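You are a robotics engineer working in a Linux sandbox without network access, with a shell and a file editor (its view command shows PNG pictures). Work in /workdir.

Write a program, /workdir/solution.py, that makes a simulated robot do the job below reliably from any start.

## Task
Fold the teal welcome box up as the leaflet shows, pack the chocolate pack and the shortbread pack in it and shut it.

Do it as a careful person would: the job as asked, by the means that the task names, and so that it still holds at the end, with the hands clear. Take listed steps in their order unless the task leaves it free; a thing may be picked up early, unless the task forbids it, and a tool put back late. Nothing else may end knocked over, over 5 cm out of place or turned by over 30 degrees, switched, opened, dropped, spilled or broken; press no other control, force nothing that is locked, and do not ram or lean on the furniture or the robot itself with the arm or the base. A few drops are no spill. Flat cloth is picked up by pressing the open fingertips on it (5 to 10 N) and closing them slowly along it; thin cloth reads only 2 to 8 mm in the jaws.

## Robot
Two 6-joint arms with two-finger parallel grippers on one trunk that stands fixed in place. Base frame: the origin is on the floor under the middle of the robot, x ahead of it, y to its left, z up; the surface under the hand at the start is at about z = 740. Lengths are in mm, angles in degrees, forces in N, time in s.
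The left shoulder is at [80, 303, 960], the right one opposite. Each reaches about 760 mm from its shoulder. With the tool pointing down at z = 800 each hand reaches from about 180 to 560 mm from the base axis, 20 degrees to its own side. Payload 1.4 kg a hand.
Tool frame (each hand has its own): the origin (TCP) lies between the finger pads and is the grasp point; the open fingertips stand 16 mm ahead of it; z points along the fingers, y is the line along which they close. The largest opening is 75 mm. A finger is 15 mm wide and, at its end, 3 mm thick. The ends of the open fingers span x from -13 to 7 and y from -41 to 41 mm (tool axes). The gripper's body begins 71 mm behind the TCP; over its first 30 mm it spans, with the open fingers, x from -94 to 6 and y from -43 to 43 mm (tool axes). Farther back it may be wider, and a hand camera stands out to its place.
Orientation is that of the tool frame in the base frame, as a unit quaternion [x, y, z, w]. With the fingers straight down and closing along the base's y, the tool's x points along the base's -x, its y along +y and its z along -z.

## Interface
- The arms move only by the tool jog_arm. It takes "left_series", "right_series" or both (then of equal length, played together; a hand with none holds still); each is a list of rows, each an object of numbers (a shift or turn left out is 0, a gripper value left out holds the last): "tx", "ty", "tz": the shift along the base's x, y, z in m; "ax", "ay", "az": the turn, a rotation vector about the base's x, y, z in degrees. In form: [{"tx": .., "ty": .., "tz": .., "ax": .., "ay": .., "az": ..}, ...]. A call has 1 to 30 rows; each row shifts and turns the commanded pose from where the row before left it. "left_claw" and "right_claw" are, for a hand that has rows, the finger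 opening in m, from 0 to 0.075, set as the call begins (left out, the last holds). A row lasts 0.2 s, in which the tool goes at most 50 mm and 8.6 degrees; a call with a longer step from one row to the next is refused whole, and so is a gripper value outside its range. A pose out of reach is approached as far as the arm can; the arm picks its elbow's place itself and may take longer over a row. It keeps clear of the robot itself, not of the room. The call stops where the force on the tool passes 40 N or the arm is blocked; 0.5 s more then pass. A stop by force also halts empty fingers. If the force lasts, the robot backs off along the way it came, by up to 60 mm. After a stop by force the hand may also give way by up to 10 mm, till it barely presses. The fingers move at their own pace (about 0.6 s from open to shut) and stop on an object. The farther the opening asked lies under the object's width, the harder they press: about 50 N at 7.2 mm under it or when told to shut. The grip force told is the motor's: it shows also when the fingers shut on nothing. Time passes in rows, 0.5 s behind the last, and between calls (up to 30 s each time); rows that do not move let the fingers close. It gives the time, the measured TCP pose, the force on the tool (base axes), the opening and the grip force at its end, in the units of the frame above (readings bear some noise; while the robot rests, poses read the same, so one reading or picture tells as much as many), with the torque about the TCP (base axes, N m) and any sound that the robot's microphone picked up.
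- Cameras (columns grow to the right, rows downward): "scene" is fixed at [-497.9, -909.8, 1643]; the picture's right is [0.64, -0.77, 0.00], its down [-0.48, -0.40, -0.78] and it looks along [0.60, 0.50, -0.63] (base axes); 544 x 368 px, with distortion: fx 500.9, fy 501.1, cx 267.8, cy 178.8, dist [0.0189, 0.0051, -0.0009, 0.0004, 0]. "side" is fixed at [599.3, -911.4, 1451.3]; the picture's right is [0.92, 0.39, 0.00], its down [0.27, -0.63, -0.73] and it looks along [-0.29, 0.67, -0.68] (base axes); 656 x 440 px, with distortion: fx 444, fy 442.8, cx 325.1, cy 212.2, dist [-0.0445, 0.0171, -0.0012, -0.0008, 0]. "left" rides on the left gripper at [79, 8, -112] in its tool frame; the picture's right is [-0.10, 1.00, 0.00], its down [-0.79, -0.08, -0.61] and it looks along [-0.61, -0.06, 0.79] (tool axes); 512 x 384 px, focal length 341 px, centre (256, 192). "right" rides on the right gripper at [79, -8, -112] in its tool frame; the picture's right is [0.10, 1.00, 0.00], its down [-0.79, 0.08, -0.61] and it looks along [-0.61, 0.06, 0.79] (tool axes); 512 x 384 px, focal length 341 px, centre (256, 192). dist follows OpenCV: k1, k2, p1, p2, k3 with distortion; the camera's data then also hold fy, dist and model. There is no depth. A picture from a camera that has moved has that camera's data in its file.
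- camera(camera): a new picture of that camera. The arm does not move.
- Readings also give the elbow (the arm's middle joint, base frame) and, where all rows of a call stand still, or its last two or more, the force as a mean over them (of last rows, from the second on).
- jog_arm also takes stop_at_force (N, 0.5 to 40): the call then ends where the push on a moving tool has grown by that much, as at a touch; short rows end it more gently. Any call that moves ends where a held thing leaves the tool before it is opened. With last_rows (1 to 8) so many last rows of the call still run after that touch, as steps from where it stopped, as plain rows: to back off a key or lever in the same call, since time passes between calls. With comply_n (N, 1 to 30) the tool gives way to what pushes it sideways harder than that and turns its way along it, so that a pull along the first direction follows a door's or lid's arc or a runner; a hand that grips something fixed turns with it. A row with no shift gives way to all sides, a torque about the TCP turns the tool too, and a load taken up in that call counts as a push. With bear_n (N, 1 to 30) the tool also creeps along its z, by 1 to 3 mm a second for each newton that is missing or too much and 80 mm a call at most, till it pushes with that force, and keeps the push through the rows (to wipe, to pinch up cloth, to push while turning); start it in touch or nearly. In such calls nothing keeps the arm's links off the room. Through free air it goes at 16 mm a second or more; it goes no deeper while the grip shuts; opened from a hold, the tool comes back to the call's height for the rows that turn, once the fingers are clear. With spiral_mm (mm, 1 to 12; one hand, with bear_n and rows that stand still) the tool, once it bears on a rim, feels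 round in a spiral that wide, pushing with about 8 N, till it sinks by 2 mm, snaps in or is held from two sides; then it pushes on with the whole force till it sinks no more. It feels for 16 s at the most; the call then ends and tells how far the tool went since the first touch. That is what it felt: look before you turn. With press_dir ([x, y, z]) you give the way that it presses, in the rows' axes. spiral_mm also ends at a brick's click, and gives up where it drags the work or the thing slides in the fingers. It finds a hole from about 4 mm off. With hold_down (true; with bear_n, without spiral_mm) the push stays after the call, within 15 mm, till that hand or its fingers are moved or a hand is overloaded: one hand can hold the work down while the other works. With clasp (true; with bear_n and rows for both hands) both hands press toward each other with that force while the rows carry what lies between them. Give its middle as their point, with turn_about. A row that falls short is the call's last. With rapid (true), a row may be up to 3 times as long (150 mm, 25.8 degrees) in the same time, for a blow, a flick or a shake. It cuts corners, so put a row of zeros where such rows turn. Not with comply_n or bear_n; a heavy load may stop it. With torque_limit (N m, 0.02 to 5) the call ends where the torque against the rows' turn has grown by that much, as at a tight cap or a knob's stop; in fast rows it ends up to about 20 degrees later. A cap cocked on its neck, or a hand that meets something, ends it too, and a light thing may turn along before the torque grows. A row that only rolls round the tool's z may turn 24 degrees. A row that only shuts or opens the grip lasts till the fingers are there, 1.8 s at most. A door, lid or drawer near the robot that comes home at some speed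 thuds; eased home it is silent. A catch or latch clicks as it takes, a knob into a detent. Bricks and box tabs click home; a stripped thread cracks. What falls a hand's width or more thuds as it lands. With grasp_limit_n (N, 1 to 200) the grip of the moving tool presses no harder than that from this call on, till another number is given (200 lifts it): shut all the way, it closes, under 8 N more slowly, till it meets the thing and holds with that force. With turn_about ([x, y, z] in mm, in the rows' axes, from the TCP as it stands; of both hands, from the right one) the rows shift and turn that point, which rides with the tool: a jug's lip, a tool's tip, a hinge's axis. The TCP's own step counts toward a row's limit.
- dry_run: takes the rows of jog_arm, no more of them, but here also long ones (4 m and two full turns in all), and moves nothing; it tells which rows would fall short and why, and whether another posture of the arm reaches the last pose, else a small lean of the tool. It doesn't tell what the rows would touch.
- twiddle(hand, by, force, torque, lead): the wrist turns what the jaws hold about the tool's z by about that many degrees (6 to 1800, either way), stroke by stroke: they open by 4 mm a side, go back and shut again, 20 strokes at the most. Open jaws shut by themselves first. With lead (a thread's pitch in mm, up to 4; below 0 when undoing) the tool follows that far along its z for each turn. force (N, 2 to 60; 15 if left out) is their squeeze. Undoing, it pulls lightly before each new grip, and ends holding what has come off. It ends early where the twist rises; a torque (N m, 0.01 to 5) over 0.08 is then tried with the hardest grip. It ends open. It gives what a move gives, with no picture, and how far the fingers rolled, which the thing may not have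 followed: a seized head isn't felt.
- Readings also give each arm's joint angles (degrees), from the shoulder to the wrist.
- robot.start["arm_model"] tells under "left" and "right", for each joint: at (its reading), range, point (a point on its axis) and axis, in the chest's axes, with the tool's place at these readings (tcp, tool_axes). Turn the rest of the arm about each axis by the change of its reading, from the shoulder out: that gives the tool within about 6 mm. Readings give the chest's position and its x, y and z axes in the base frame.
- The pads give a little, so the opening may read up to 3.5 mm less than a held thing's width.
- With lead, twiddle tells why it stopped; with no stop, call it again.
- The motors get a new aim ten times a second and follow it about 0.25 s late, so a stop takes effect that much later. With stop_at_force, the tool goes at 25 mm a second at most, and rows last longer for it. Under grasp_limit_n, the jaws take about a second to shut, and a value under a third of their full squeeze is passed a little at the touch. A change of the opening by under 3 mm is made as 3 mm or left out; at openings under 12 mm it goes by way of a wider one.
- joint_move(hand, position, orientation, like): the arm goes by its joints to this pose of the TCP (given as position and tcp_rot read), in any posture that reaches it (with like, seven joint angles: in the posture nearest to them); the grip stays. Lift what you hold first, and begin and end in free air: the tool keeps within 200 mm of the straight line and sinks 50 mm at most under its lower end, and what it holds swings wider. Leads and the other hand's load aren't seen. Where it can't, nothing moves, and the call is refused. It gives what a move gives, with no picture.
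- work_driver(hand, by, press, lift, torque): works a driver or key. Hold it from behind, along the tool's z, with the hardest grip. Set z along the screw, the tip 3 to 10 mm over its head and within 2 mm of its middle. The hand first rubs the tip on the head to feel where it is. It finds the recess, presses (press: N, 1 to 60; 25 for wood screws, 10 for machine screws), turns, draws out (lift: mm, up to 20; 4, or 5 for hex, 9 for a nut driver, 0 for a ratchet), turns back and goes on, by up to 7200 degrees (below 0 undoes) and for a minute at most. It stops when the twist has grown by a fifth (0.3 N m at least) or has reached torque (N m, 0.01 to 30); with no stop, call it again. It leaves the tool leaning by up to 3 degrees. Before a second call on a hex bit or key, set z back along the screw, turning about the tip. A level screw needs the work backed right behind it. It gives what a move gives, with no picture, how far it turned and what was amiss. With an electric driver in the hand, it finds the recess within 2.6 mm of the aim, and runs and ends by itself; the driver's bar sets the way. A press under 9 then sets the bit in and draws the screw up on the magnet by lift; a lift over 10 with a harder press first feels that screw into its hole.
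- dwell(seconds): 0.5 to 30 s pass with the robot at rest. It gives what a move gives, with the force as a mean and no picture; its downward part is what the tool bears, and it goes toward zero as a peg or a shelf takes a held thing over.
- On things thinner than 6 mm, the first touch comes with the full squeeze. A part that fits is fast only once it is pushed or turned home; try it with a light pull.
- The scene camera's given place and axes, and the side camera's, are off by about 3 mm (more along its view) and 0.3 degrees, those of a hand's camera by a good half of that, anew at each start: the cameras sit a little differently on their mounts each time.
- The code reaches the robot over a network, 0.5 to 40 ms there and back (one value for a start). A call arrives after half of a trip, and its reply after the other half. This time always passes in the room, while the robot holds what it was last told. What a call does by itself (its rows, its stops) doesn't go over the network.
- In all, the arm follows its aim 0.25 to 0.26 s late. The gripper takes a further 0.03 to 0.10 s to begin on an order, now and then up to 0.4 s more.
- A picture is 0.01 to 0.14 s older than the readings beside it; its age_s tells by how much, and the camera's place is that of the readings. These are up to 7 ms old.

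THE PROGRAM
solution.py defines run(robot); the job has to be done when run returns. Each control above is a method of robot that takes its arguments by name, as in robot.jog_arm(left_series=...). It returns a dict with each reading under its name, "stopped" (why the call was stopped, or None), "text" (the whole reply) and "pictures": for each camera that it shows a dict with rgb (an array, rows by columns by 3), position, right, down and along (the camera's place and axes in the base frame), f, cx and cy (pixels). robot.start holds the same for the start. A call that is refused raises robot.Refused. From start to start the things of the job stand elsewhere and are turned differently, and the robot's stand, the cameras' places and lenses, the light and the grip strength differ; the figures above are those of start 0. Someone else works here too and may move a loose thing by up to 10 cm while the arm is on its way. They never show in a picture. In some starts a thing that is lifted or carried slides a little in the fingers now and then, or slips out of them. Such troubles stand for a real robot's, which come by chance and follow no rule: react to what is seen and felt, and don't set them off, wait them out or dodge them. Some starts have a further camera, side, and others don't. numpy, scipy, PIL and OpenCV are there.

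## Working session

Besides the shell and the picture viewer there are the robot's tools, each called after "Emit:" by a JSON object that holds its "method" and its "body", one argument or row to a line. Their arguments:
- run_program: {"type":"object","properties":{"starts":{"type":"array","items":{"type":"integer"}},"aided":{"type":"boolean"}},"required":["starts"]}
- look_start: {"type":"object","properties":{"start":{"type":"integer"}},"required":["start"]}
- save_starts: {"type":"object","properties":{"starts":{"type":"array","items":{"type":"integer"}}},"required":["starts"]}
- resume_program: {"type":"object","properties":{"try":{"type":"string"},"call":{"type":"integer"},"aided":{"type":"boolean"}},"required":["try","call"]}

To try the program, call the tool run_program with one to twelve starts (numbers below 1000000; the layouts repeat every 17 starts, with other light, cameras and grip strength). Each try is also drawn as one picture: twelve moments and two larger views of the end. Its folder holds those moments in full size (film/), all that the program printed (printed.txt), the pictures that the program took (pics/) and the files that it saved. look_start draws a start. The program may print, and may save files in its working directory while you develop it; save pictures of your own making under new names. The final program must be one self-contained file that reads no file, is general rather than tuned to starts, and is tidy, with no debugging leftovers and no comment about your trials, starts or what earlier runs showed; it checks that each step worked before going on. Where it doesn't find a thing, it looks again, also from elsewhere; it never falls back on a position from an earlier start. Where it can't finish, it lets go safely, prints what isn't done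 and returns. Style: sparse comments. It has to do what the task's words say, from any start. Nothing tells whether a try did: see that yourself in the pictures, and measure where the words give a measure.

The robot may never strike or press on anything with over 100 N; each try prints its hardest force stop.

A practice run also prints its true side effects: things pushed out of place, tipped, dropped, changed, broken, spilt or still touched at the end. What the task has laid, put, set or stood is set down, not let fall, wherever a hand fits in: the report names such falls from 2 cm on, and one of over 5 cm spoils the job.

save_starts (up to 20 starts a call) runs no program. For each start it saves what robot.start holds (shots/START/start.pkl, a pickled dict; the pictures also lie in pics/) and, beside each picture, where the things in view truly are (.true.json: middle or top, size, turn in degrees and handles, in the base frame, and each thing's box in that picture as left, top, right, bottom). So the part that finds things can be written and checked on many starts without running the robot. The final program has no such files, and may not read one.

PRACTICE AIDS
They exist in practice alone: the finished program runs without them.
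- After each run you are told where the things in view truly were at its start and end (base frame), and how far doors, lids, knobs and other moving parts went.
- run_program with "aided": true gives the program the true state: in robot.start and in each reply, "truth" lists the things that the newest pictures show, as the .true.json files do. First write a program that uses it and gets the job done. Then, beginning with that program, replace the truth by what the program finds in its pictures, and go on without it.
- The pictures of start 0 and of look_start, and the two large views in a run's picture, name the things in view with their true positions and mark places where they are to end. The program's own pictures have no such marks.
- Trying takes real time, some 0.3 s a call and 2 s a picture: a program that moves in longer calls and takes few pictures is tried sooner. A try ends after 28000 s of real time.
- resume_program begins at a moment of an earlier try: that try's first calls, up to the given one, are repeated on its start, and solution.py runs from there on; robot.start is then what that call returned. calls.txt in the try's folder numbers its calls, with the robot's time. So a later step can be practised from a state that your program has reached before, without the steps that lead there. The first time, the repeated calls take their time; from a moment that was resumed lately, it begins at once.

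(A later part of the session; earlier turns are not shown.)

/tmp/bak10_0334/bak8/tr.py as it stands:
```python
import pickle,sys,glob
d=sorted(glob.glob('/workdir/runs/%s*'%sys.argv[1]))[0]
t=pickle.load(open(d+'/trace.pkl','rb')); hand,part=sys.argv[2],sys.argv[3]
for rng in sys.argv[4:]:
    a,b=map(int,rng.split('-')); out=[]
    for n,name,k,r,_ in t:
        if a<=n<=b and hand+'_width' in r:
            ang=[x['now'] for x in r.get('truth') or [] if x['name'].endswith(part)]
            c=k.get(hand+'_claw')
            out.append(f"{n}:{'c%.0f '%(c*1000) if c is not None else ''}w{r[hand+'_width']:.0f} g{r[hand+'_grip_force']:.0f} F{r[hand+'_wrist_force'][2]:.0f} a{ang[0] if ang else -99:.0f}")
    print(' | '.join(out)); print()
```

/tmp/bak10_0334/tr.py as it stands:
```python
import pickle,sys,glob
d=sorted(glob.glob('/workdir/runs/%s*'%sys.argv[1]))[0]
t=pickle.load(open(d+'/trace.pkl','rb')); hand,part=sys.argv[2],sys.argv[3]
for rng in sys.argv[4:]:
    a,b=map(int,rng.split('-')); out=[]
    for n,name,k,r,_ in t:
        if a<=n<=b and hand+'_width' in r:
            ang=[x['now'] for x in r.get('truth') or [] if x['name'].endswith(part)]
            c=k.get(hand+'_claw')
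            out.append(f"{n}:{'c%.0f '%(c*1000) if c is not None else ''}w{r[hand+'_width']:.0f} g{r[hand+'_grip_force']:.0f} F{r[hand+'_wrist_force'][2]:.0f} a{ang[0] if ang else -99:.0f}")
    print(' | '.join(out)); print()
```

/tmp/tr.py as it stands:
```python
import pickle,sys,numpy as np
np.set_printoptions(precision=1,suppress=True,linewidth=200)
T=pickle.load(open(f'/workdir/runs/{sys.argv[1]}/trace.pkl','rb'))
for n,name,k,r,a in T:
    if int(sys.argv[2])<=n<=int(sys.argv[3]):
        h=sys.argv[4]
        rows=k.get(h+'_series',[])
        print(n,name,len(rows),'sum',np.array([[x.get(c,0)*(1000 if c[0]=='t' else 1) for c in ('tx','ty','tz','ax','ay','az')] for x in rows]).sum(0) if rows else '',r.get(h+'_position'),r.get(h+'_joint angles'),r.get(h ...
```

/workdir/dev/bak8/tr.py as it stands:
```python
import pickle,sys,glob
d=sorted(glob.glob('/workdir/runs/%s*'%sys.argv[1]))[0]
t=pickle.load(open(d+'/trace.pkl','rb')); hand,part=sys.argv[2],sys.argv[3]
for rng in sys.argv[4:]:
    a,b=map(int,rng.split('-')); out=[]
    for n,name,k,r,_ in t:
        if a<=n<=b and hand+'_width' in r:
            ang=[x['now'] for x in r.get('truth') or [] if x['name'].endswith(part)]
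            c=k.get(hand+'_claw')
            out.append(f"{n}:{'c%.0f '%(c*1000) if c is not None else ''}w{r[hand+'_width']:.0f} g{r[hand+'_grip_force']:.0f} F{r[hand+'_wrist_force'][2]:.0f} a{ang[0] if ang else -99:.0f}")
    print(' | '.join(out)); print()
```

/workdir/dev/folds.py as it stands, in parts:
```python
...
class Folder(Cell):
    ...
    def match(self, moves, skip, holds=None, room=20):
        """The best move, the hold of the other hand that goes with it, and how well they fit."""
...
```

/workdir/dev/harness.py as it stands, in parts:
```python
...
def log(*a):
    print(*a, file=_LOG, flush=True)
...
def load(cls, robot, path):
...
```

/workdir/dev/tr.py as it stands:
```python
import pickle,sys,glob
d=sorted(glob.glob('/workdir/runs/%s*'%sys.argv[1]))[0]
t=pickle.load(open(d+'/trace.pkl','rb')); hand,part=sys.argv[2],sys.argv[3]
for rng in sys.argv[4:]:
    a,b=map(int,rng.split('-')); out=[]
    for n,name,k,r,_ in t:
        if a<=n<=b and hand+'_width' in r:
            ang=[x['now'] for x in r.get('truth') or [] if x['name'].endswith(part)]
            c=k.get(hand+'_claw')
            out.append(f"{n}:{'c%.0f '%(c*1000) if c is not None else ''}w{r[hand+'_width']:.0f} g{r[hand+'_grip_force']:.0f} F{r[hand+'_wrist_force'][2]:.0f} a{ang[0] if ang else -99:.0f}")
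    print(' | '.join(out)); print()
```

```bash
cd /workdir; dev/G 091_start1708 190 '^checkpoint' | awk '/^210 move/,/^222 bear/' ; echo; dev/G 091_start1715 170 '^checkpoint' | awk '/^2[0-9][0-9] move/,/^276 TROUBLE/' | grep -v "^look" | tail -22; python3 /tmp/tr.py 091_start1708 229 233 right;  for s in 1701 1706 1707 1709 1710 1711 1712 1713 1714 1715 1716; do dev/G 091_start$s 120 '^look' | grep -A5 "bend the side+" | sed -n '1p;6p'; done
```

```text
210 move the box ('right', -1, -45, 0, {'place': array([428. , -20. , 3.1])}) None 0.02 369,-24 y-178 
213 shut tip [-102.1 -5. 42.5] w 2.3 58.6 368,5 y179 z745 t3 side-=74 bear+=2 bear-=2 front=0 back=3
214 stage 1 tip [-155. -12.6 43.8] w 2.3 420,14 y180 z747 t3 bear-=4
look 218 right 0.98 [427.3 13.9] 179.7 err | 419,14 y-180 bear-=-2 back=0
218 bend the side+ ('right', -1, 35, 0, 40, 10) None 1 419,14 y-180 
222 bear -5.0 in -13.0 6.1 out 51.7 1.0 w 61.9 g 1.1 F 14 419,14 y-180 

242 shut tip [-103.5 -4.3 48.7] w 3.0 51.7 407,-6 y177 z746 t3 side-=67 back=3
243 stage 1 tip [-101.3 -5.2 48.8] w 2.2 407,-7 y178 z746 t3 side-=71
249 move the box ('right', -1, -45, 30, {'place': array([418.1, -10.8, 3.1])}) None 0.12 405,-6 y178 
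253 shut tip [-100.4 27. 32.5] w 2.0 51.8 408,-4 y178 side-=77
254 stage 1 tip [-108.7 31.7 32.2] w 2.0 416,-10 y179 
258 bend the side+ ('right', -1, 35, 0, 40, 10) None 1 416,-10 y179 
262 bear -5.0 in -11.5 3.0 out 53.3 -2.1 w 62.0 g 1.0 F 12 416,-10 y179 
263 bear -5.0 in -11.8 2.3 out 53.0 -2.8 w 62.0 g 0.9 F 18 416,-10 y179 
264 bear -5.0 in -12.3 1.8 out 52.7 -3.2 w 62.2 g 1.4 F 22 416,-10 y179 
265 bear -5.0 in -9.3 1.4 out 53.0 -3.0 w 59.5 g 1.3 F 26 416,-10 y179 
266 bear -4.2 in -13.2 1.2 out 52.5 -3.2 w 62.8 g 1.8 F 22 416,-10 y179 
267 bear -4.2 in -9.1 0.5 out 52.8 -3.3 w 59.0 g 1.8 F 26 416,-10 y179 
268 bear -3.4 in -12.5 0.2 out 52.6 -3.0 w 62.2 g 2.0 F 23 416,-10 y179 
269 bear -3.4 in -10.0 -0.2 out 52.9 -3.1 w 60.0 g 4.2 F 25 415,-10 y179 
270 bear -2.6 in -10.1 -0.8 out 52.9 -3.3 w 60.0 g 4.4 F 25 415,-10 y179 
271 bear -2.6 in -8.9 -0.6 out 51.2 -3.2 w 57.2 g 6.6 F 28 414,-10 y179 
272 bear -2.6 in -7.7 -0.6 out 49.5 -3.3 w 54.2 g 6.0 F 24 414,-10 y179 
273 bear -2.6 in -4.9 -0.8 out 49.0 -3.3 w 51.0 g 9.9 F 25 414,-10 y179 
274 bear -1.8 in -4.0 -1.6 out 50.0 -3.7 w 51.0 g 9.8 F 23 414,-10 y179 
275 bear -1.8 in -3.5 -1.4 out 49.3 -3.6 w 49.8 g 17.3 F 27 414,-10 y179 
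 ! 276 jog_arm stopped in row 4 (right hand): the force on the tool passed its limit at 40 N 
276 TROUBLE stopped in row 4 (right hand): the force on the tool passed its limit at 40 N  422,-7 y178 
229 jog_arm 2 sum [-9.2 -2.1 -4.5 -0.2 -0.2 -1.2] [312.9, 0.5, 750.6] [44.6, 33.6, 0.0, 122.0, -0.3, 67.7, -40.7] [-2.7, -3.7, 28.7] 4.4
230 jog_arm 2 sum [-2.8 -0.6  2.3 -0.   4.1 -1.3] [313.1, 0.4, 750.3] [44.5, 34.0, 0.0, 120.9, 1.3, 67.7, -40.7] [-12.7, -7.2, 25.4] 3.4
231 jog_arm 2 sum [-2.5 -0.4 -3.5 -0.  -2.2  0.8] [312.8, 0.6, 750.4] [44.6, 33.8, 0.0, 121.4, 0.8, 67.7, -40.8] [-3.7, -3.7, 28.9] 14.0
232 jog_arm 5 sum [26.  13.9 11.3  2.9 15.8 -2.2] [317.4, 7.3, 753.4] [44.2, 34.9, 0.0, 118.3, 3.5, 66.2, -40.6] [3.1, 2.6, -0.3] 0.1
233 joint_move 0 sum  [317.6, 7.3, 753.6] [44.2, 34.9, 0.0, 118.3, 3.5, 66.2, -40.6] [1.6, 1.6, 0.2] 0.3
340 bend the side+ ('left', 1, -25, -35, 40, 10) None 1 428,-23 y179 
350 bear -4.2 in -10.0 0.9 out 54.7 -2.8 w 61.9 g 1.0 F 22 428,-23 y179 
231 bend the side+ ('right', -1, 35, 0, 40, 10) None 1 432,-22 y180 
239 bear -4.2 in -13.3 0.4 out 51.7 -3.3 w 62.1 g 1.5 F 22 432,-22 y180 
284 bend the side+ ('right', -1, 35, 0, 40, 10) None 1 424,-20 y-179 
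294 bear -4.2 in -12.9 1.9 out 52.1 -2.3 w 62.1 g 2.0 F 22 424,-19 y-179 
244 bend the side+ ('right', -1, 35, 0, 40, 10) None 1 430,-15 y180 
252 bear -4.2 in -10.8 1.0 out 54.3 -2.2 w 62.2 g 1.9 F 24 430,-15 y180 
283 bend the side+ ('right', -1, 25, 0, 40, 10) None 1 411,-28 y180 
292 bear -4.2 in -16.3 3.3 out 49.4 -1.6 w 62.9 g 1.1 F 22 411,-28 y180 
250 bend the side+ ('right', -1, 25, 0, 40, 10) None 1 427,-16 y180 
258 bear -4.2 in -12.7 2.5 out 52.4 -1.1 w 62.2 g 0.6 F 22 427,-16 y180 
301 bend the side+ ('right', -1, 35, 0, 40, 10) None 1 425,-23 y-180 
309 bear -4.2 in -12.0 -0.1 out 53.3 -3.8 w 62.4 g 1.8 F 25 425,-23 y-180 
205 bend the side+ ('right', -1, 35, 0, 40, 10) None 1 429,-18 y178 
213 bear -4.2 in -11.7 1.8 out 53.1 -4.4 w 62.1 g 1.3 F 24 429,-18 y178 
220 bend the side+ ('right', -1, 25, 0, 40, 10) None 0.97 428,-30 y-180 
228 bear -4.2 in -11.7 -1.4 out 53.3 -5.3 w 62.1 g 1.4 F 20 428,-30 y-180 
258 bend the side+ ('right', -1, 35, 0, 40, 10) None 1 416,-10 y179 
266 bear -4.2 in -13.2 1.2 out 52.5 -3.2 w 62.8 g 1.8 F 22 416,-10 y179 
247 bend the side+ ('right', -1, 35, 0, 40, 10) None 1 429,-20 y180 
257 bear -5.0 in -5.9 2.0 out 53.4 -1.5 w 56.4 g 0.9 F 28 429,-20 y180 
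```

```bash
cd /workdir; cat > /tmp/pf.py <<'E'
import pickle, glob, sys, re, numpy as np
for d in sorted(glob.glob('/workdir/runs/'+sys.argv[1]+'_*')):
    tr = {t[0]:t for t in pickle.load(open(d+'/trace.pkl','rb'))}
    cur=None; out=[]
    for l in open(d+'/log.txt'):
        m=re.match(r"(\d+) bend the (\S+) +\('(\w+)', (-?1), (-?\d+), (-?\d+), (\d+), (\d+)",l)
        if m:
            if out: print(d[-4:],cur,' '.join(out))
            cur=(m[2],m[3][0],m[4],m[5],m[7]); h=m[3]; out=[]
        m=re.match(r"(\d+) +roll (\d+) in",l)
        if m and cur and cur[0] in sys.argv[2:]:
            n=int(m[1]); F=np.array(tr[n][3][h+'_wrist_force'])
            if not out: F0=np.array(tr[n-1][3][h+'_wrist_force']); out.append(f'{np.linalg.norm(F0):.0f}>')
            a=re.search(r'(?:side.|inner)=(\d+)',l)
            out.append(f"{np.linalg.norm(F):.0f}"+(f'({a[1]})' if a else ''))
        if 'TROUBLE' in l and out: out.append('T')
        m=re.match(r" +seen (\S+) (-?\d+) true (-?\d+)",l)
        if m and out: out.append('='+m[3]); print(d[-4:],*cur,' '.join(out)); out=[]
E
python3 /tmp/pf.py 091 side+ side- top
```

```text
1701 side- l -1 25 48 22> 19(0) =0
1701 side- l -1 25 48 17> 19(2) =2
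1701 side- l -1 25 48 16> 19(22) =4
1701 side- l -1 25 48 18> 20(22) 20(26) 19(30) 19(34) =19
1701 side- l -1 25 48 18> 19(37) 20(41) 20(46) 21(50) 20(54) 20(58) 19(62) 21(67) 21(72) =40
1701 side+ l 1 -25 40 26> 22(21) 22(26) =7
1701 side+ l 1 -25 40 24> 22(28) 23(27) 23(31) =8
1701 side+ l 1 -35 40 25> 23(27) 24(31) 24(36) 25(37) =14
1701 side+ l 1 -35 40 25> 22(32) 23(36) 22(40) 24(44) 23(48) 23(52) 23(57) =30
1701 top l -1 25 48 24> 23(11) 23(13) 24(15) 23(18) 24(24) 23(29) 24(34) 24(38) 24(43) =3
1706 side- r 1 -25 48 18> 20(21) T =4
1706 side- r 1 -25 48 19> 19(26) 19(28) 18(32) =10
1706 side- r 1 -12 48 22> 22(32) 22(36) 20(38) 19(41) 18(45) 17(49) T =25
1706 side+ r -1 35 40 27> 24(22) 25(27) 25(31) 24(36) =13
1706 side+ r -1 35 40 26> 24(34) 24(39) 24(43) T =17
1706 side+ r -1 35 40 26> 24(38) 24(42) 24(46) 24(50) 24(54) 25(57) 25(61) =33
1706 top l -1 25 48 26> 23(11) 23(14) 23 22(17) =2
1706 top l -1 25 48 25> 22(13) 22(15) 23 23(18) 23 24(26) 23(30) 23(36) 25(40) =6
1707 side- r 1 -25 48 18> 19(20) 18(24) 19(28) 15(6) =7
1707 side- r 1 -12 48 20> 23(29) 21(34) =11
1707 side- r 1 -25 48 19> 19(32) =12
1707 side- r 1 -12 48 22> 23(33) 21(35) 21(38) 19(42) 17(46) 16(50) 15(54) 16(58) 16(61) =33
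1707 side+ r -1 35 40 27> 25(21) 24(26) 23(31) 24(33) =11
1707 side+ r -1 35 40 25> 23(31) 25(36) 25(37) 23(41) 24(45) 24(49) 25(53) =28
1707 top l -1 25 48 27> 24(11) 24(14) 23 =2
1707 top l -1 25 48 27> 24(10) 24(13) 24(15) 25 25(19) 24(25) 24(31) 25(36) 25(40) =5
1708 side- r 1 -25 48 23> 23(21) 20(26) =7
1708 side- r 1 -25 48 23> 22(27) 21(33) 20(32) 19(36) 19(38) T =16
1708 side- r 1 -25 48 24> 22(37) 21(41) 20(45) 19(49) 19(53) T =28
1709 side- r 1 -25 48 17> 20(3) =3
1709 side- r 1 -25 48 19> 21(24) 21(27) 18(8) =8
1709 side- r 1 -25 48 21> 21(28) 19(32) 19(31) 19(35) 18(39) 17(43) 16(48) 16(51) 15(56) =28
1709 side+ r -1 35 40 25> 24(20) 25(24) 25(29) 25(33) 23(37) 25(40) 25(44) =20
1709 side+ r -1 35 40 28> 25(42) 23(46) 25(50) 25(54) 24(58) 26(62) 26(67) =37
1709 top l -1 25 48 29> 28(10) 26(13) 26(15) 26 26(20) 26(26) 26(31) 26(36) 27(46) =4
1710 side- r 1 -12 48 20> 22(22) 22(28) =7
1710 side- r 1 -12 48 22> 21(28) 21(32) =10
1710 side- r 1 -12 48 21> 23(30) 21(34) 20(34) 18(37) 18(41) T =20
1710 side- r 1 -12 48 21> 22(43) 20(48) 21(50) 19(53) 18(56) 18(61) 15(66) 15(70) 17(74) =42
1710 side+ r -1 25 40 27> 24(22) 24(27) 24(32) =10
1710 side+ r -1 25 40 27> 24(30) 23(34) 24(38) 24(42) 24(45) 25(49) 24(53) =28
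1710 top l -1 25 48 25> 22(11) 22(14) 22 =3
1710 top l -1 25 48 24> 22(10) 22(13) 23 =3
1710 top l -1 25 48 24> 22(11) 23(13) 23 23(17) 23(24) 24(30) =3
1710 top l -1 25 48 25> 22(27) 23(30) 24(34) 23(36) 24(40) 23(48) 25(53) 24(60) 24(65) =4
1711 side- r 1 -12 48 20> 21(20) =4
1711 side- r 1 -12 48 19> 21(24) 21(28) 21(28) 19(32) =8
1711 side- r 1 -12 48 19> 21(28) 20(30) 18(34) 18(38) 17(42) 18(46) 16(51) 17(54) 17(58) =31
1711 side+ r -1 25 40 26> 23(22) 22(27) 21(7) =7
1711 side+ r -1 25 40 26> 24(27) 23(32) 23(36) 24(32) 23(36) 24(40) 24(44) =20
1711 side+ r -1 25 40 26> 23(42) 24(45) 23(48) 24(52) 24(56) 24(60) 25(65) =36
1711 top l -1 25 48 26> 23(11) 23(14) =1
1711 top l -1 25 48 27> 23(11) 23(13) =1
1711 top l -1 25 48 25> 22(11) 24(14) 24 24 23(19) 25(25) 25(30) 24(35) 25(40) =5
1712 side- r 1 -25 48 22> 19(19) 18(23) 18(28) 18(32) =8
1712 side- r 1 -25 48 19> 21(29) 20(30) 19(34) T =14
1712 side- r 1 -25 48 18> 20(36) 20(41) =17
1712 side- r 1 -12 48 20> 22(40) 22(45) 20(44) 18(46) 17(50) T =27
1712 side+ r -1 35 40 27> 25(21) 25(26) 26(30) 24(32) 26(34) 24(38) 26(42) =19
1712 side+ r -1 35 40 27> 25(41) 26(43) 25(47) 24(51) 25(55) 27(59) 26(63) =35
1712 top l -1 25 48 27> 24(10) 25(13) 23(15) 23 24 =4
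1712 top l -1 25 48 27> 23(10) 25(13) 24(14) 24 25(19) 25(26) =5
1712 top l -1 25 48 26> 24(23) 24(26) 24(28) 23(31) 24(34) 26(43) 26(48) 26(52) 26(61) =6
1713 side- r 1 -25 48 18> 19(3) =3
1713 side- r 1 -25 48 20> 19(21) 19(25) 18(30) 19(33) 18(37) 20(42) 16(46) 15(50) 16(54) T =29
1713 side+ r -1 35 40 28> 25(18) 25(23) 26(28) 26(8) =8
1713 side+ r -1 35 40 27> 24(25) 25(29) 24(34) 26(38) 26(41) 27(45) 26(49) =23
1713 top l -1 25 48 27> 24(11) 22(13) 23(15) =2
1713 top l -1 25 48 26> 24(10) 23(12) 23(15) 23 24(17) 25(19) 23(26) 25(31) 25(35) =6
1713 top l -1 25 48 27> 24(32) 24(37) 23(41) 23(45) 24(48) 25(56) 25(61) 26(65) 26(69) =7
1714 side- r 1 -12 48 21> 21(21) 19(26) =6
1714 side- r 1 -12 48 20> 21(27) 19(32) 19(32) 18(36) 16(39) 17(43) 14(47) 16(50) 15(54) =28
1714 side+ r -1 25 40 25> 21(20) 21(25) =6
1714 side+ r -1 35 40 25> 22(24) 23(28) 23(32) 24(36) 23(40) 24(44) 24(48) =22
1714 top l -1 25 48 26> 23(10) 24(13) 24(15) 25(17) 25 25(25) 25(30) 25(36) 25(40) =5
1715 side- l -1 25 48 19> 19(19) 19(24) 18(28) =6
1715 side- l -1 25 48 18> 19(26) 18(30) 18(34) 18(38) 17(42) T =20
1715 side- r 1 -25 48 20> 21(41) 19(46) 18(49) T =26
1715 side+ l 1 -35 40 25> 25(20) 25(25) 25(30) 24(34) 25(36) 25(38) 26(41) =19
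1715 side+ r -1 35 40 26> 25(38) 26(42) 25(46) 26(50) 26(54) 25(58) 27(63) =34
1715 top l -1 25 48 26> 23(12) 23(14) 25 23(16) T =4
1715 top l -1 25 48 27> 24(16) 24(19) 23(20) 24(22) 25(25) 23(6) =5
1716 side- r 1 -25 48 18> 21(21) 21(26) =6
1716 side- r 1 -25 48 19> 20(26) 19(32) =10
1716 side- r 1 -12 48 20> 21(30) =10
1716 side- r 1 -12 48 19> 22(32) 21(37) 19(40) 18(39) 18(43) 18(47) 18(51) T =27
1716 side+ r -1 35 40 28> 24(20) 25(25) 23(30) 25(34) 24(39) =14
1716 side+ r -1 35 40 29> 24(35) 26(40) 25(46) 26(46) 25(49) 25(51) 25(56) =30
1716 top l -1 25 48 25> 23(11) 22 24(16) 24(21) =1
1716 top l -1 25 48 26> 23(17) 23(18) 23(22) 23(26) =1
1716 top l -1 25 48 24> 22(21) 22(23) 23(26) 23(29) 23(34) 23(39) 24(44) 23(19) =1
1716 top l -1 25 48 25> 22(36) 22(41) 23(44) 24(46) 22(51) 23(57) 24(63) 25(68) 26(73) =1
```

```bash
cd /workdir; ls runs/091_start1708 | grep -E "ck_|^v2" | tr '\n' ' '; ls runs/091_start1708/film | head -20 | tr '\n' ' '; for s in 1706 1707 1709 1710 1713 1716; do dev/G 091_start$s 120 '^look' | awk '/bend the side\+/{f=1} f&&/roll 16/{print p; print; exit} {p=$0}'; done; dev/G 091_start1708 130 '^look' | grep -B2 -E "^ ! (273|315|338)" | grep -v "^--"
```

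```text
ck_125.pkl ck_210.pkl ck_cal.pkl v208.pkl v210.pkl v218.pkl v239.pkl v259.pkl v280.pkl 00_0s.png 01_31s.png 02_60s.png 03_88s.png 04_116s.png 05_149s.png 06_195s.png 07_242s.png 08_304s.png 09_409s.png 10_509s.png 11_605s.png 246 bear -1.8 in -8.0 -1.6 out 51.3 -3.7 w 56.3 g 22.1 F 27 431,-22 y180 
247 roll 16 in -9.9 -1.5 out 46.0 14.0 w 55.0 g 13.1 F 21 432,-22 y-180 side+=22
301 bear -1.8 in -6.2 -0.8 out 52.6 -2.5 w 55.9 g 16.6 F 27 423,-19 y-179 
302 roll 16 in -8.6 -0.9 out 47.4 14.4 w 55.1 g 11.2 F 22 423,-19 y-179 side+=21
261 bear -1.8 in -3.9 0.2 out 48.3 -2.1 w 49.3 g 14.8 F 25 428,-15 y-180 
262 roll 16 in -4.2 0.0 out 45.6 14.1 w 48.7 g 11.8 F 22 428,-15 y180 side+=20
299 bear -1.8 in -11.3 0.4 out 49.2 -2.4 w 57.6 g 11.0 F 27 409,-28 y-180 
300 roll 16 in -13.9 -0.2 out 43.5 15.1 w 56.4 g 4.4 F 22 410,-28 y-180 side+=22
226 bear 0.6 in -6.9 -3.0 out 52.1 -4.7 w 56.0 g 13.2 F 28 427,-17 y179 
227 roll 16 in -8.9 -2.3 out 47.8 10.4 w 55.1 g 9.2 F 22 428,-17 y179 side+=18
265 bear -1.8 in -3.1 -1.2 out 54.1 -2.8 w 54.2 g 19.5 F 28 428,-20 y180 
266 roll 16 in -8.0 1.0 out 46.2 15.1 w 53.0 g 14.3 F 22 428,-20 y180 side+=20
271 bear -2.6 in -8.8 -0.4 out 51.5 -2.6 w 57.4 g 8.4 F 25 423,16 y-180 
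272 bear -2.6 in -7.3 -0.3 out 51.6 -2.8 w 55.9 g 15.8 F 29 424,16 y-180 
 ! 273 jog_arm stopped in row 3 (right hand): the force on the tool passed its limit at 40 N 
313 bear -2.6 in -11.5 -0.1 out 51.2 -2.7 w 59.7 g 4.4 F 24 427,18 y-179 
314 bear -2.6 in -9.4 0.4 out 51.4 -2.5 w 57.8 g 11.5 F 26 427,18 y-179 
 ! 315 jog_arm stopped in row 3 (left hand): the force on the tool passed its limit at 40 N 
336 bear -2.6 in -10.3 -0.1 out 49.7 -2.7 w 57.0 g 3.3 F 23 435,14 y-179 
337 bear -2.6 in -10.0 0.3 out 48.5 -2.3 w 55.5 g 14.4 F 26 435,14 y-179 
 ! 338 jog_arm stopped in row 4 (left hand): the force on the tool passed its limit at 40 N 
```

View /workdir/runs/091_start1708/film.png

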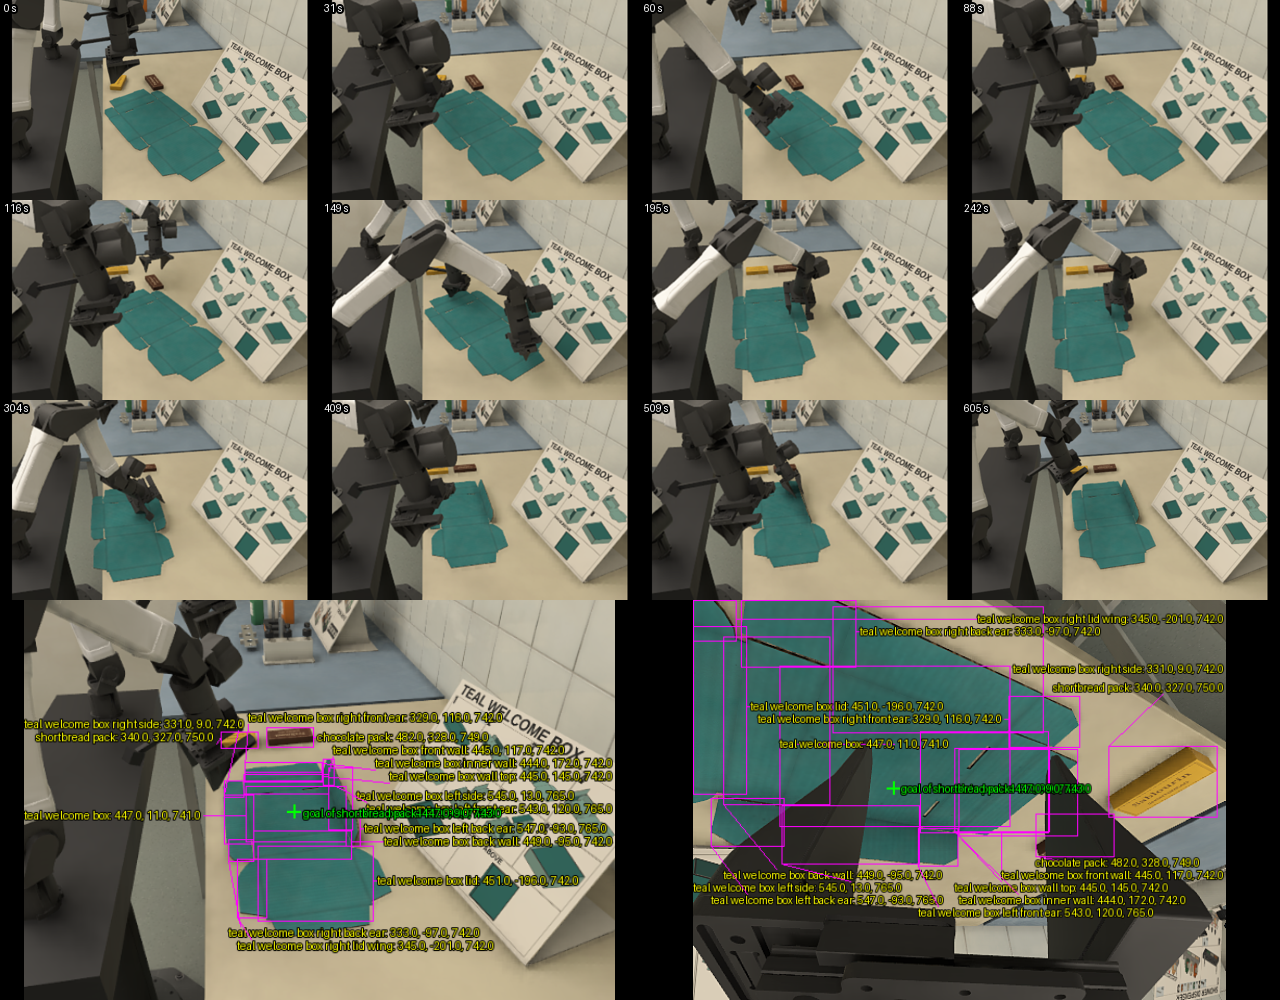

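```bash
cd /workdir; dev/G 091_start1715 150 '^look|checkpoint|short|sight|hook|clamp|down |bear|roll [0-9]|closed|held in' | awk '$1>=340 || f {f=1; print}' | sed -n '1,200p' | awk '/^3[4-9][0-9] /{f=1} f' | head -75
```

```text
358 bend the side- ('right', 1, -35, 35, 36, 32) None 0.56 427,-18 y179 
 ! 372 jog_arm stopped in row 1 (right hand): the arm was blocked (hand on something outside)
372 TROUBLE stopped in row 1 (right hand): the arm was blocked (hand on something outside) 428,-18 y179 side-=115
 seen side- 76 true 76 in 2
379 move the box ('right', -1, -45, 0, {'place': array([419.3, -16.9, 3.1])}) None 0.01 411,-18 y179 
384 stage 1 tip [-107.1 -5.7 42.7] w 2.0 415,7 y179 z745 t3 
388 move the box ('left', 1, 45, -30, {'place': array([419.1, 4.2, 3.1])}) None 0.05 415,7 y179 
392 shut tip [-101.2 -27.8 32.1] w 2.0 52.5 419,2 y179 fear-=2
393 stage 1 tip [-104. -18.1 32.2] w 2.0 422,-8 y179 
397 move the box ('left', 1, 45, -30, {'place': array([422.3, -3.7, 3.1])}) None 0.01 422,-8 y179 
400 shut tip [-100.5 -27.8 30.6] w 2.0 51.5 423,-10 y179 fear-=3
401 stage 1 tip [-102.4 -22.2 30.8] w 2.0 425,-16 y179 
405 take hold of the side+ ('left', 1, -45, 0, {'side+': 130}) None 1 425,-16 y179 
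410 shut tip [91.9 14.8 44.9] w 2.0 51.7 436,-26 y180 z746 t2 side+=67 back=2
411 stage 1 tip [57.5 10.3 33.6] w 2.0 437,-29 y177 side+=126
413 stage 2 tip [98.4 8.4 42.9] w 2.0 423,-23 y179 z745 t2 side+=81
 seen side+ 74 true 75 in 4
419 move the box ('left', 1, 0, 0, {'place': array([395. , -20. , 3.1])}) None 1 424,-22 y179 
422 shut tip [99.3 -5. 25.6] w 2.0 51.5 423,-22 y179 
423 stage 1 tip [125.2 4.2 25.8] w 2.0 397,-28 y179 
427 turn the front ear+ ('left', 1, (90.0), 117, {'front ear+': 60}) ('right', 60, 20, 180) 0.55 397,-28 y179 
435 shut tip [ 97.4 -120.5 26.2] w 2.0 52.1 397,-28 y179 
436 stage 1 tip [ 62.8 -100.5 36.1] w 2.0 397,-28 y179 fear+=59
438 stage 2 tip [ 72.9 -112. 34.9] w 2.0 397,-28 y179 fear+=35
 seen front ear+ 32 true 33 in 2
443 move the box ('right', -1, -15, 0, {'place': array([368. , -20. , 3.1])}) None 0.96 397,-28 y179 
447 shut tip [99.2 3.6 27.3] w 2.0 52.6 396,-28 y180 
448 stage 1 tip [123. 5.2 27. ] w 2.0 372,-28 y180 
452 bend the side- ('right', 1, -25, 0, 36, 32) None 1 372,-28 y180 
 ! 468 jog_arm stopped in row 1 (right hand): the arm was blocked (hand on something outside)
468 TROUBLE stopped in row 1 (right hand): the arm was blocked (hand on something outside) 373,-28 y180 side-=121
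 seen side- 77 true 76 in 4
477 move the box ('right', -1, -15, 0, {'place': array([428. , -20. , 3.1])}) None 0.01 356,-34 y180 
480 shut tip [100.3 4.7 26. ] w 2.0 51.9 356,-33 y-180 side+=71
481 stage 1 tip [28.7 -3.6 26.3] w 2.0 428,-24 y180 
485 bend the side+ ('left', 1, -35, 0, 36, 32) None 1 428,-24 y180 
 ! 503 jog_arm stopped in row 1 (left hand): the held thing left the tool
 seen side+ 74 true 75 in 2
510 bend the side+ ('left', 1, -35, -35, 36, 32) None 1 434,-26 y179 
 ! 528 jog_arm stopped in row 1 (left hand): the held thing left the tool
528 TROUBLE stopped in row 1 (left hand): the held thing left the tool 442,-28 y177 z743 t1 side+=102 fear+=28 front=-5 top=2
 seen side+ 74 true 75 in 2
535 move the box ('left', 1, 0, 0, {'place': array([395. , -20. , 3.1])}) None 1 443,-28 y177 
539 shut tip [100. -7.9 24.5] w 2.0 51.9 443,-28 y177 
540 stage 1 tip [145.9 -3.1 24.8] w 2.0 397,-27 y180 
544 turn the front ear+ ('left', -1, (75.0), 117, {'front ear+': 142}) ('right', 60, 20, 180) 1 397,-27 y180 
552 shut tip [ 81.9 -107.8 29. ] w 2.0 51.9 397,-27 y180 
553 stage 1 tip [ 77.6 -52.3 31.2] w 2.0 397,-27 y180 fear+=141
555 stage 2 tip [ 65.2 -79.6 34.5] w 2.0 397,-27 y180 fear+=89
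 seen front ear+ 83 true 84 in 2
560 turn the front ear- ('left', -1, (-45.0), -117, {'front ear-': 115}) ('right', 60, 20, 180) 1 397,-27 y180 
568 shut tip [ -97.8 -119.3 23.6] w 2.2 51.7 397,-27 y180 
569 stage 1 tip [-64.2 -60.8 32.5] w 2.2 398,-27 y179 fear-=114
571 stage 2 tip [-58.6 -93.8 33.2] w 2.2 395,-26 y-180 fear-=71
 seen front ear- 67 true 67 in 2
576 turn the front ear- ('left', -1, (-45.0), -117, {'front ear-': 132}) ('right', 60, 20, 180) 0.44 395,-26 y-180 
584 shut tip [-60.8 -94.6 33.1] w 2.2 51.5 395,-26 y-180 
585 stage 1 tip [-70.2 -50.1 31.4] w 2.2 398,-26 y179 fear-=132
587 stage 2 tip [-54.7 -87.3 34.4] w 2.2 392,-24 y-179 side-=75 fear-=82
 seen front ear- 79 true 78 in 4
594 turn the back ear+ ('right', 1, (-60.0), 117, {'back ear+': 142}) ('left', -30, 40, 270) 0.37 392,-24 y-179 
602 shut tip [ 94.8 110.1 23.5] w 2.0 51.8 392,-23 y-179 
 seen back ear+ 84 true 84 in 2
610 turn the back ear- ('right', 1, (45.0), -117, {'back ear-': 142}) ('left', -30, 40, 270) 0.01 392,-23 y-179 
618 shut tip [-97. 120.1 24. ] w 2.0 52.4 393,-23 y-179 
 seen back ear- 84 true 85 in 2
626 bend the top ('left', -1, 25, 0, 48, 10) None 0.72 391,-23 y-180 
 ! 652 jog_arm stopped in row 1 (left hand): the held thing left the tool
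 ! 654 joint_move stopped (left hand): the held thing left the tool
654 TROUBLE stopped (left hand): the held thing left the tool 391,-28 y-180 
 seen top 4 true 4 in 2
661 bend the top ('left', -1, 25, 0, 48, 10) None 0.76 391,-28 y-180 
 seen top 8 true 5 in 2
695 move the box ('left', 1, 0, 0, {'place': array([428. , -20. , 3.1])}) None 1 391,-28 y-180 
698 shut tip [99.3 -5.1 24.5] w 2.0 52.0 391,-28 y-180 
```

```bash
cd /workdir; dev/G 091_start1715 150 '^look|checkpoint|sight|bear|roll [0-9]|closed|held in' | tail -8; echo ======; dev/G 091_start1706 140 '^look|checkpoint|short |sight|shut tip|stage|hook|bear|closed|held in|seen' | awk '/^5[89][0-9] |^6[0-9][0-9] /{f=1} f' | awk '/^1080/{exit} {print}' | head -100
```

```text
695 move the box ('left', 1, 0, 0, {'place': array([428. , -20. , 3.1])}) None 1 391,-28 y-180 
698 shut tip [99.3 -5.1 24.5] w 2.0 52.0 391,-28 y-180 
699 stage 1 tip [61.6 -4.9 25.5] w 2.0 428,-29 y180 
703 bend the side+ ('left', 1, -35, 0, 36, 32) None 1 428,-29 y180 
 ! 718 jog_arm stopped in row 1 (left hand): the held thing left the tool
718 TROUBLE stopped in row 1 (left hand): the held thing left the tool 440,-32 y179 z743 t1 side+=92
END stopped in row 1 (left hand): the held thing left the tool
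cpu 121 calls 718 time 1342.7
======
590 take hold of the flap ('right', 1, -30, 25, {'back': 50, 'flap': 0}) ('left', -1, 0, 0, {}) 0.75 405,6 y179 
616 move the box ('left', 1, 0, 0, {'place': array([420. , 20. , 3.3])}) None 1 402,7 y178 
625 turn the wing+ ('right', -1, 45, 222, {'wing+': 110}) ('left', -1, 30, 0, {}) 1 426,13 y-174 
654 press the inner wall down (30, 55) None 0.51 420,10 y-170 
 ! 660 jog_arm stopped in row 4 (left hand): the arm was blocked (hand on something outside)
660 TROUBLE stopped in row 4 (left hand): the arm was blocked (hand on something outside) 407,7 y-167 z744 t2 fear+=88
669 review [273. 329. 346. 138. 264. 117. 318.] 407,7 y-167 
671 review [352. 428. 449. 152. 219. 89. 401.] 407,7 y-167 
679 move the box ('left', 1, 0, 0, {'place': array([385. , 0. , 3.5])}) None 1 407,7 y-167 
687 roll the inner wall in (28, 55) ('right', 30, 40, 180) 0.23 394,-3 y-161 
695 behind tip [ 58.4 -62.2 56.4] w 68.8 395,-2 y-161 side+=79 side-=81 fear+=105 fear-=87 front=77 top=39 inner=61
696 stood tip [ 60. -61.7 50.6] w 44.5 395,-2 y-161 side+=83 fear+=117 fear-=95 front=91 top=36 inner=59
705 clamp 40 tip [ 59.2 -71.8 25. ] w 40.3 0.3 394,-2 y-161 side+=85 side-=85 top=40
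706 clamp 33 tip [ 58.4 -70.7 23.1] w 31.0 3.6 394,-2 y-161 top=43
 ! 707 jog_arm stopped in row 2 (left hand): the held thing left the tool
707 clamp 27 tip [ 58.7 -73.1 23.9] w 25.6 3.8 395,-2 y-161 top=47 inner=106
 ! 709 jog_arm stopped in row 2 (left hand): the held thing left the tool
709 clamp 21 tip [ 58.3 -75.1 21.8] w 21.8 0.1 395,-2 y-161 side+=87 side-=87 top=58 inner=103
711 clamp 15 tip [ 58.9 -76.6 17.3] w 14.7 1.9 395,-3 y-160 top=64 inner=107
712 clamp 10 tip [ 59. -78.2 15.1] w 9.3 4.3 395,-3 y-160 top=68 inner=112
713 waited tip [ 59.1 -78.2 15.1] w 9.3 4.2 395,-3 y-160 
715 down 7 tip [ 59.2 -78.1 14.2] w 9.3 4.7 [ 3. -1.8 8.3] 395,-3 y-160 
717 down 14 tip [ 60.1 -77.7 12.2] w 9.3 5.5 [ 1.4 1.8 13.2] 395,-3 y-160 top=71 inner=109
 ! 719 dwell heard: click, click
719 down 20 tip [ 60. -78.2 10.5] w 9.6 5.7 [-0.7 2.5 19.9] heard: click, click 395,-3 y-160 top=80 inner=100
721 down 24 tip [ 60.5 -77.9 10. ] w 9.6 6.4 [-1. 3.9 24.3] heard: click, click 395,-3 y-160 
723 down 27 tip [ 60.9 -78. 9.6] w 9.6 6.0 [-0.2 2.9 26.6] heard: click, click 395,-3 y-160 
725 down 30 tip [ 61.9 -78.7 7.7] w 9.6 6.5 [-0.7 4.1 28.3] heard: click, click 395,-3 y-160 
730 off tip [ 56.5 -78.8 130.8] w 36.5 395,-3 y-161 
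732 move the box ('left', 1, 0, 0, {'place': array([400. , 30. , 2.8])}) None 1 395,-3 y-161 
741 turn the wing- ('right', 1, -60, 222, {'wing-': 110}) ('left', -1, 0, 0, {}) 0.58 406,26 y162 
762 lay the lid down (0, 10) ('left', -1, 30, 0, {}) 1 402,25 y162 
776 move the box ('left', 1, 0, 0, {'place': array([400. , 10. , 3.1])}) None 1 402,24 y161 
785 bend the wing- ('right', 1, 12, 222, 36, 34) None 1 408,5 y175 
805 over 147 in -35.7 -6.9 out -19.4 5.1 w 17.3 g 0.0 F 18 408,5 y175 z745 t2 wing-=142
807 over 158 in -34.0 -6.5 out -23.1 1.5 w 10.6 g 11.4 F 18 408,5 y174 z744 t2 wing-=154
817 bend the wing+ ('right', -1, -12, 240, 30, 34) None 0.99 408,7 y174 
837 over 147 in -30.6 -5.3 out -12.5 5.6 w 18.2 g 0.9 F 21 407,7 y174 z746 t3 wing+=137
839 over 158 in -29.2 -5.4 out -15.2 3.1 w 13.4 g 0.0 F 21 407,7 y174 z746 t3 wing+=150
849 move the box ('left', 1, 0, 0, {'place': array([400. , 10. , 3.1])}) None 1 407,7 y174 
858 take hold of the flap ('right', 1, -45, 0, {'back': 50, 'flap': 0}) ('left', -1, 0, 0, {}) 0.74 407,9 y-180 
887 press the inner wall down (30, 55) None 0.32 405,5 y-180 
892 seat tip [ 71.5 -86.1 12.8] w 34.2 [ 4. 2.1 20.4] 398,-19 y-178 z752 t7 side+=87 side-=85 fear+=56 fear-=73 front=7 top=36 inner=82
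894 seat tip [ 74.7 -86.8 9.3] w 34.6 [ 4.8 4.5 28.6] 398,-20 y-178 z750 t6 fear-=71 top=30 inner=88
 ! 895 jog_arm stopped in row 4 (left hand): the held thing left the tool
898 off tip [ 59. -79.2 131.2] w 45.8 399,-22 y-179 side+=74 side-=82 fear+=68 front=17 top=43 inner=72 back=35
905 move the box ('left', 1, 0, 0, {'place': array([400. , 10. , 3.1])}) None 1 399,-22 y-179 
917 carry chocolate ('left', -1, -10, 0, 1) 0.8 404,7 y180 
922 took tip [ -86.8 -324.1 5.3] w 49.6 29.3 404,7 y180 
932 carried tip [-35.5 0.3 8.5] w 49.6 29.0 0.1 404,7 y180 
942 carry shortbread ('left', -1, 0, 0, 1) 0.37 404,7 y180 
947 took tip [ 58.7 -316. 4.4] w 51.2 21.8 404,7 y180 
955 carried tip [37.1 1.9 7.1] w 51.2 22.0 -0.3 404,7 y180 
959 move the box ('left', 1, 0, 0, {'place': array([400. , 10. , 3.3])}) None 0.99 404,7 y180 
974 shut the lid (1, -30, 12) (-20, -30, 60, 270) 0.39 409,5 y-171 
993 TROUBLE the fingers have slipped off the front wall 412,6 y-172 
1002 review [232. 334. 345. 72. 244. 219. 331.] 412,6 y-172 
1004 review [327. 428. 455. 139. 340. 255. 516.] 412,6 y-172 
1012 review [ 0. 8. 134. 27. 29. -40. 58. 64.] 412,6 y-172 
1014 review [ 8. 11. 399. 214. 73. 8. 103. 100.] 412,6 y-172 
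1024 carry chocolate ('left', -1, -10, 0, 0) 0.56 412,6 y-172 
1030 took tip [-37. -1.9 7. ] w 49.6 29.3 412,6 y-172 
1039 carried tip [ 18.2 -324.8 4. ] w 49.6 28.9 -0.0 412,6 y-172 
1045 carry shortbread ('left', -1, -20, 0, 0) 0.98 412,6 y-172 
1050 took tip [37.6 3.2 9.3] w 50.9 21.4 413,6 y-172 
1060 carried tip [-122.9 -303.4 5.5] w 50.9 21.7 -0.7 413,6 y-172 
1064 move the box ('left', 1, 0, 0, {'place': array([395. , -20. , 3.1])}) None 1 413,6 y-172 
1073 arranged [0. 0. 0. 0. 0. 0. 0. 0. 0. 0. 0. 0. 0. 0. 0. 0. 0. 0. 0. 0. 0. 0. 0. 0.] 401,-21 y-180 
1073 TROUBLE no hand can turn the front ear- 401,-21 y-180 
```

```bash
cd /workdir; cat > /tmp/hist.sh <<'E'
# usage: hist folder from to
dev/G $1 ${4:-135} 'checkpoint|short |sight|bear -|closed|held in|seen|clamp' | awk -v a=$2 -v b=$3 '{n=($1=="look"||$1=="!")?$2:$1} n+0>=a && n+0<=b' | sed -E 's/^look ([0-9]+) .*\| /L\1 /' | grep -vE '^L[0-9]+ [0-9]+,-?[0-9]+ y-?[0-9]+ *$'
E
bash /tmp/hist.sh 091_start1706 535 672; echo ...;  bash /tmp/hist.sh 091_start1706 726 893 | grep -E "top=|front=|inner=|take hold|turn the|lay the|press the|move the"
```

```text
 ! 541 jog_arm stopped in row 2 (left hand): the held thing left the tool
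 ! 544 jog_arm stopped in row 2 (left hand): the held thing left the tool
545 waited tip [ 60.9 -80.5 24.9] w 8.0 59.4 390,-4 y-161 inner=122
548 down 7 tip [ 61. -79.5 22.6] w 8.0 60.2 [ 4.6 -0.6 13.5] 390,-4 y-161 top=58
550 down 14 tip [ 61.9 -79. 21.7] w 8.0 59.8 [ 2.8 1.5 18. ] 390,-4 y-161 
552 down 20 tip [ 62.9 -79.3 20.7] w 8.0 59.8 [ 3.6 3.3 24.3] 390,-4 y-160 z742 t1 
554 down 24 tip [ 65.1 -80.3 19.9] w 8.0 60.1 [ 5.9 4.1 27.6] 389,-4 y-160 z742 t1 top=59 inner=120
556 down 27 tip [ 66.2 -79.8 19.5] w 8.0 60.0 [ 7. 4.3 28.9] 389,-4 y-160 z742 t1 
558 down 30 tip [ 68.2 -80.6 17. ] w 8.3 60.4 [ 6.9 4.1 30.9] 389,-4 y-160 z742 t1 
560 down 30 tip [ 69.1 -79.5 18.5] w 8.6 32.7 [ 8.2 5.9 30.2] 388,-5 y-159 z742 t1 
 ! 562 dwell heard: click, click
562 down 30 tip [ 67.5 -77.2 10.2] w 9.9 1.4 [ 1.8 3.6 28.6] heard: click, click 388,-7 y-159 side+=89 top=84 inner=96 back=-0
567 off tip [ 58.1 -78.9 132. ] w 35.8 388,-9 y-160 
569 move the box ('left', 1, 0, 0, {'place': array([400. , 10. , 3.1])}) None 1 388,-9 y-160 
573 shut tip [89.3 -7.2 27.2] w 1.9 60.3 391,-8 y-161 side-=89
574 stage 1 tip [ 66.6 -46.4 27.7] w 1.9 403,6 y-180 
578 roll the tray over ('right', -1, 30, 0, {'roll': 70}) None 1 403,6 y180 
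582 shut tip [ -4.5 -79.9 29.2] w 9.0 40.2 403,7 y-180 top=82 inner=98
584 roll tip [ -4.6 50.9 158.2] w 9.0 [69. -0.4 0.5] 403,-50 y180 z816 t67 bear+=88 bear-=88 top=80 inner=100 back=67
L590 405,6 y179 bear+=82 bear-=84 top=77 back=28
590 take hold of the flap ('right', 1, -30, 25, {'back': 50, 'flap': 0}) ('left', -1, 0, 0, {}) 0.75 405,6 y179 
594 shut tip [ 4.7 -80.7 26.2] w 9.0 32.6 405,9 y179 inner=104
600 shut tip [ 18.7 275.8 116.6] w 1.9 59.9 407,4 y178 flap=16
601 stage 1 tip [ 19.8 234.4 170.7] w 1.9 405,1 y178 bear+=86 lid=2 flap=0
602 stage 2 tip [ 17.8 90.5 226.1] w 1.9 406,0 y179 bear+=89 back=84 lid=6
604 stage 3 tip [ 20.4 234.1 172.6] w 1.9 405,-1 y178 bear+=86 lid=1
605 stage 4 tip [ 19.5 232.1 136.2] w 1.9 405,-1 y179 bear+=84 flap=107
607 stage 5 tip [ 21.1 234.8 154.9] w 1.9 405,-1 y178 flap=66
L614 402,7 y178 top=74 flap=62
616 move the box ('left', 1, 0, 0, {'place': array([420. , 20. , 3.3])}) None 1 402,7 y178 
620 shut tip [90.8 -4.9 26.9] w 1.9 59.9 402,6 y178 back=37
621 stage 1 tip [68.9 1.4 27.4] w 1.9 426,13 y-174 
625 turn the wing+ ('right', -1, 45, 222, {'wing+': 110}) ('left', -1, 30, 0, {}) 1 426,13 y-174 
628 shut tip [ -7.1 -76. 30. ] w 9.0 29.9 426,12 y-174 inner=107
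634 shut tip [ 94.3 181.8 103.3] w 2.2 59.9 431,8 y-172 back=42 lid=-12 wing+=59
635 stage 1 tip [ 74.6 180.9 101.6] w 2.2 430,8 y-173 back=40 lid=-8 wing+=107
637 stage 2 tip [ 95. 181.9 101.9] w 1.9 429,7 y-173 wing+=69
L644 420,10 y-170 side+=83 sid
L648 420,10 y-170 back=35
654 press the inner wall down (30, 55) None 0.51 420,10 y-170 
659 seat tip [ 64.6 -75.2 43.3] w 33.9 [ 8.6 3.6 31.7] 419,10 y-169 z743 t1 side+=90 side-=90 fear+=90 fear-=88 bear+=86 bear-=86 front
 ! 660 jog_arm stopped in row 4 (left hand): the arm was blocked (hand on something outside)
660 TROUBLE stopped in row 4 (left hand): the arm was blocked (hand on something outside) 407,7 y-167 z744 t2 fear+=88
667 review [145. 152. 163. 69. 139. 49. 139.] 407,7 y-167 side+=82 side-=83 fear+=85 fear-=82 bear+=83 front=51 top=45
669 review [273. 329. 346. 138. 264. 117. 318.] 407,7 y-167 
671 review [352. 428. 449. 152. 219. 89. 401.] 407,7 y-167 
...
732 move the box ('left', 1, 0, 0, {'place': array([400. , 30. , 2.8])}) None 1 395,-3 y-161 
741 turn the wing- ('right', 1, -60, 222, {'wing-': 110}) ('left', -1, 0, 0, {}) 0.58 406,26 y162 
L760 402,25 y162 top=76 inner=103 wing-=63
762 lay the lid down (0, 10) ('left', -1, 30, 0, {}) 1 402,25 y162 
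766 shut tip [ -7. -77.2 28.2] w 9.0 29.7 402,23 y161 inner=105
L776 402,24 y161 top=73 back=2 lid=-1
776 move the box ('left', 1, 0, 0, {'place': array([400. , 10. , 3.1])}) None 1 402,24 y161 
849 move the box ('left', 1, 0, 0, {'place': array([400. , 10. , 3.1])}) None 1 407,7 y174 
858 take hold of the flap ('right', 1, -45, 0, {'back': 50, 'flap': 0}) ('left', -1, 0, 0, {}) 0.74 407,9 y-180 
861 shut tip [ 3.9 -77.1 25.6] w 8.6 33.8 407,8 y-180 inner=108
887 press the inner wall down (30, 55) None 0.32 405,5 y-180 
892 seat tip [ 71.5 -86.1 12.8] w 34.2 [ 4. 2.1 20.4] 398,-19 y-178 z752 t7 side+=87 side-=85 fear+=56 fear-=73 front=7 top=36 inner=82
```

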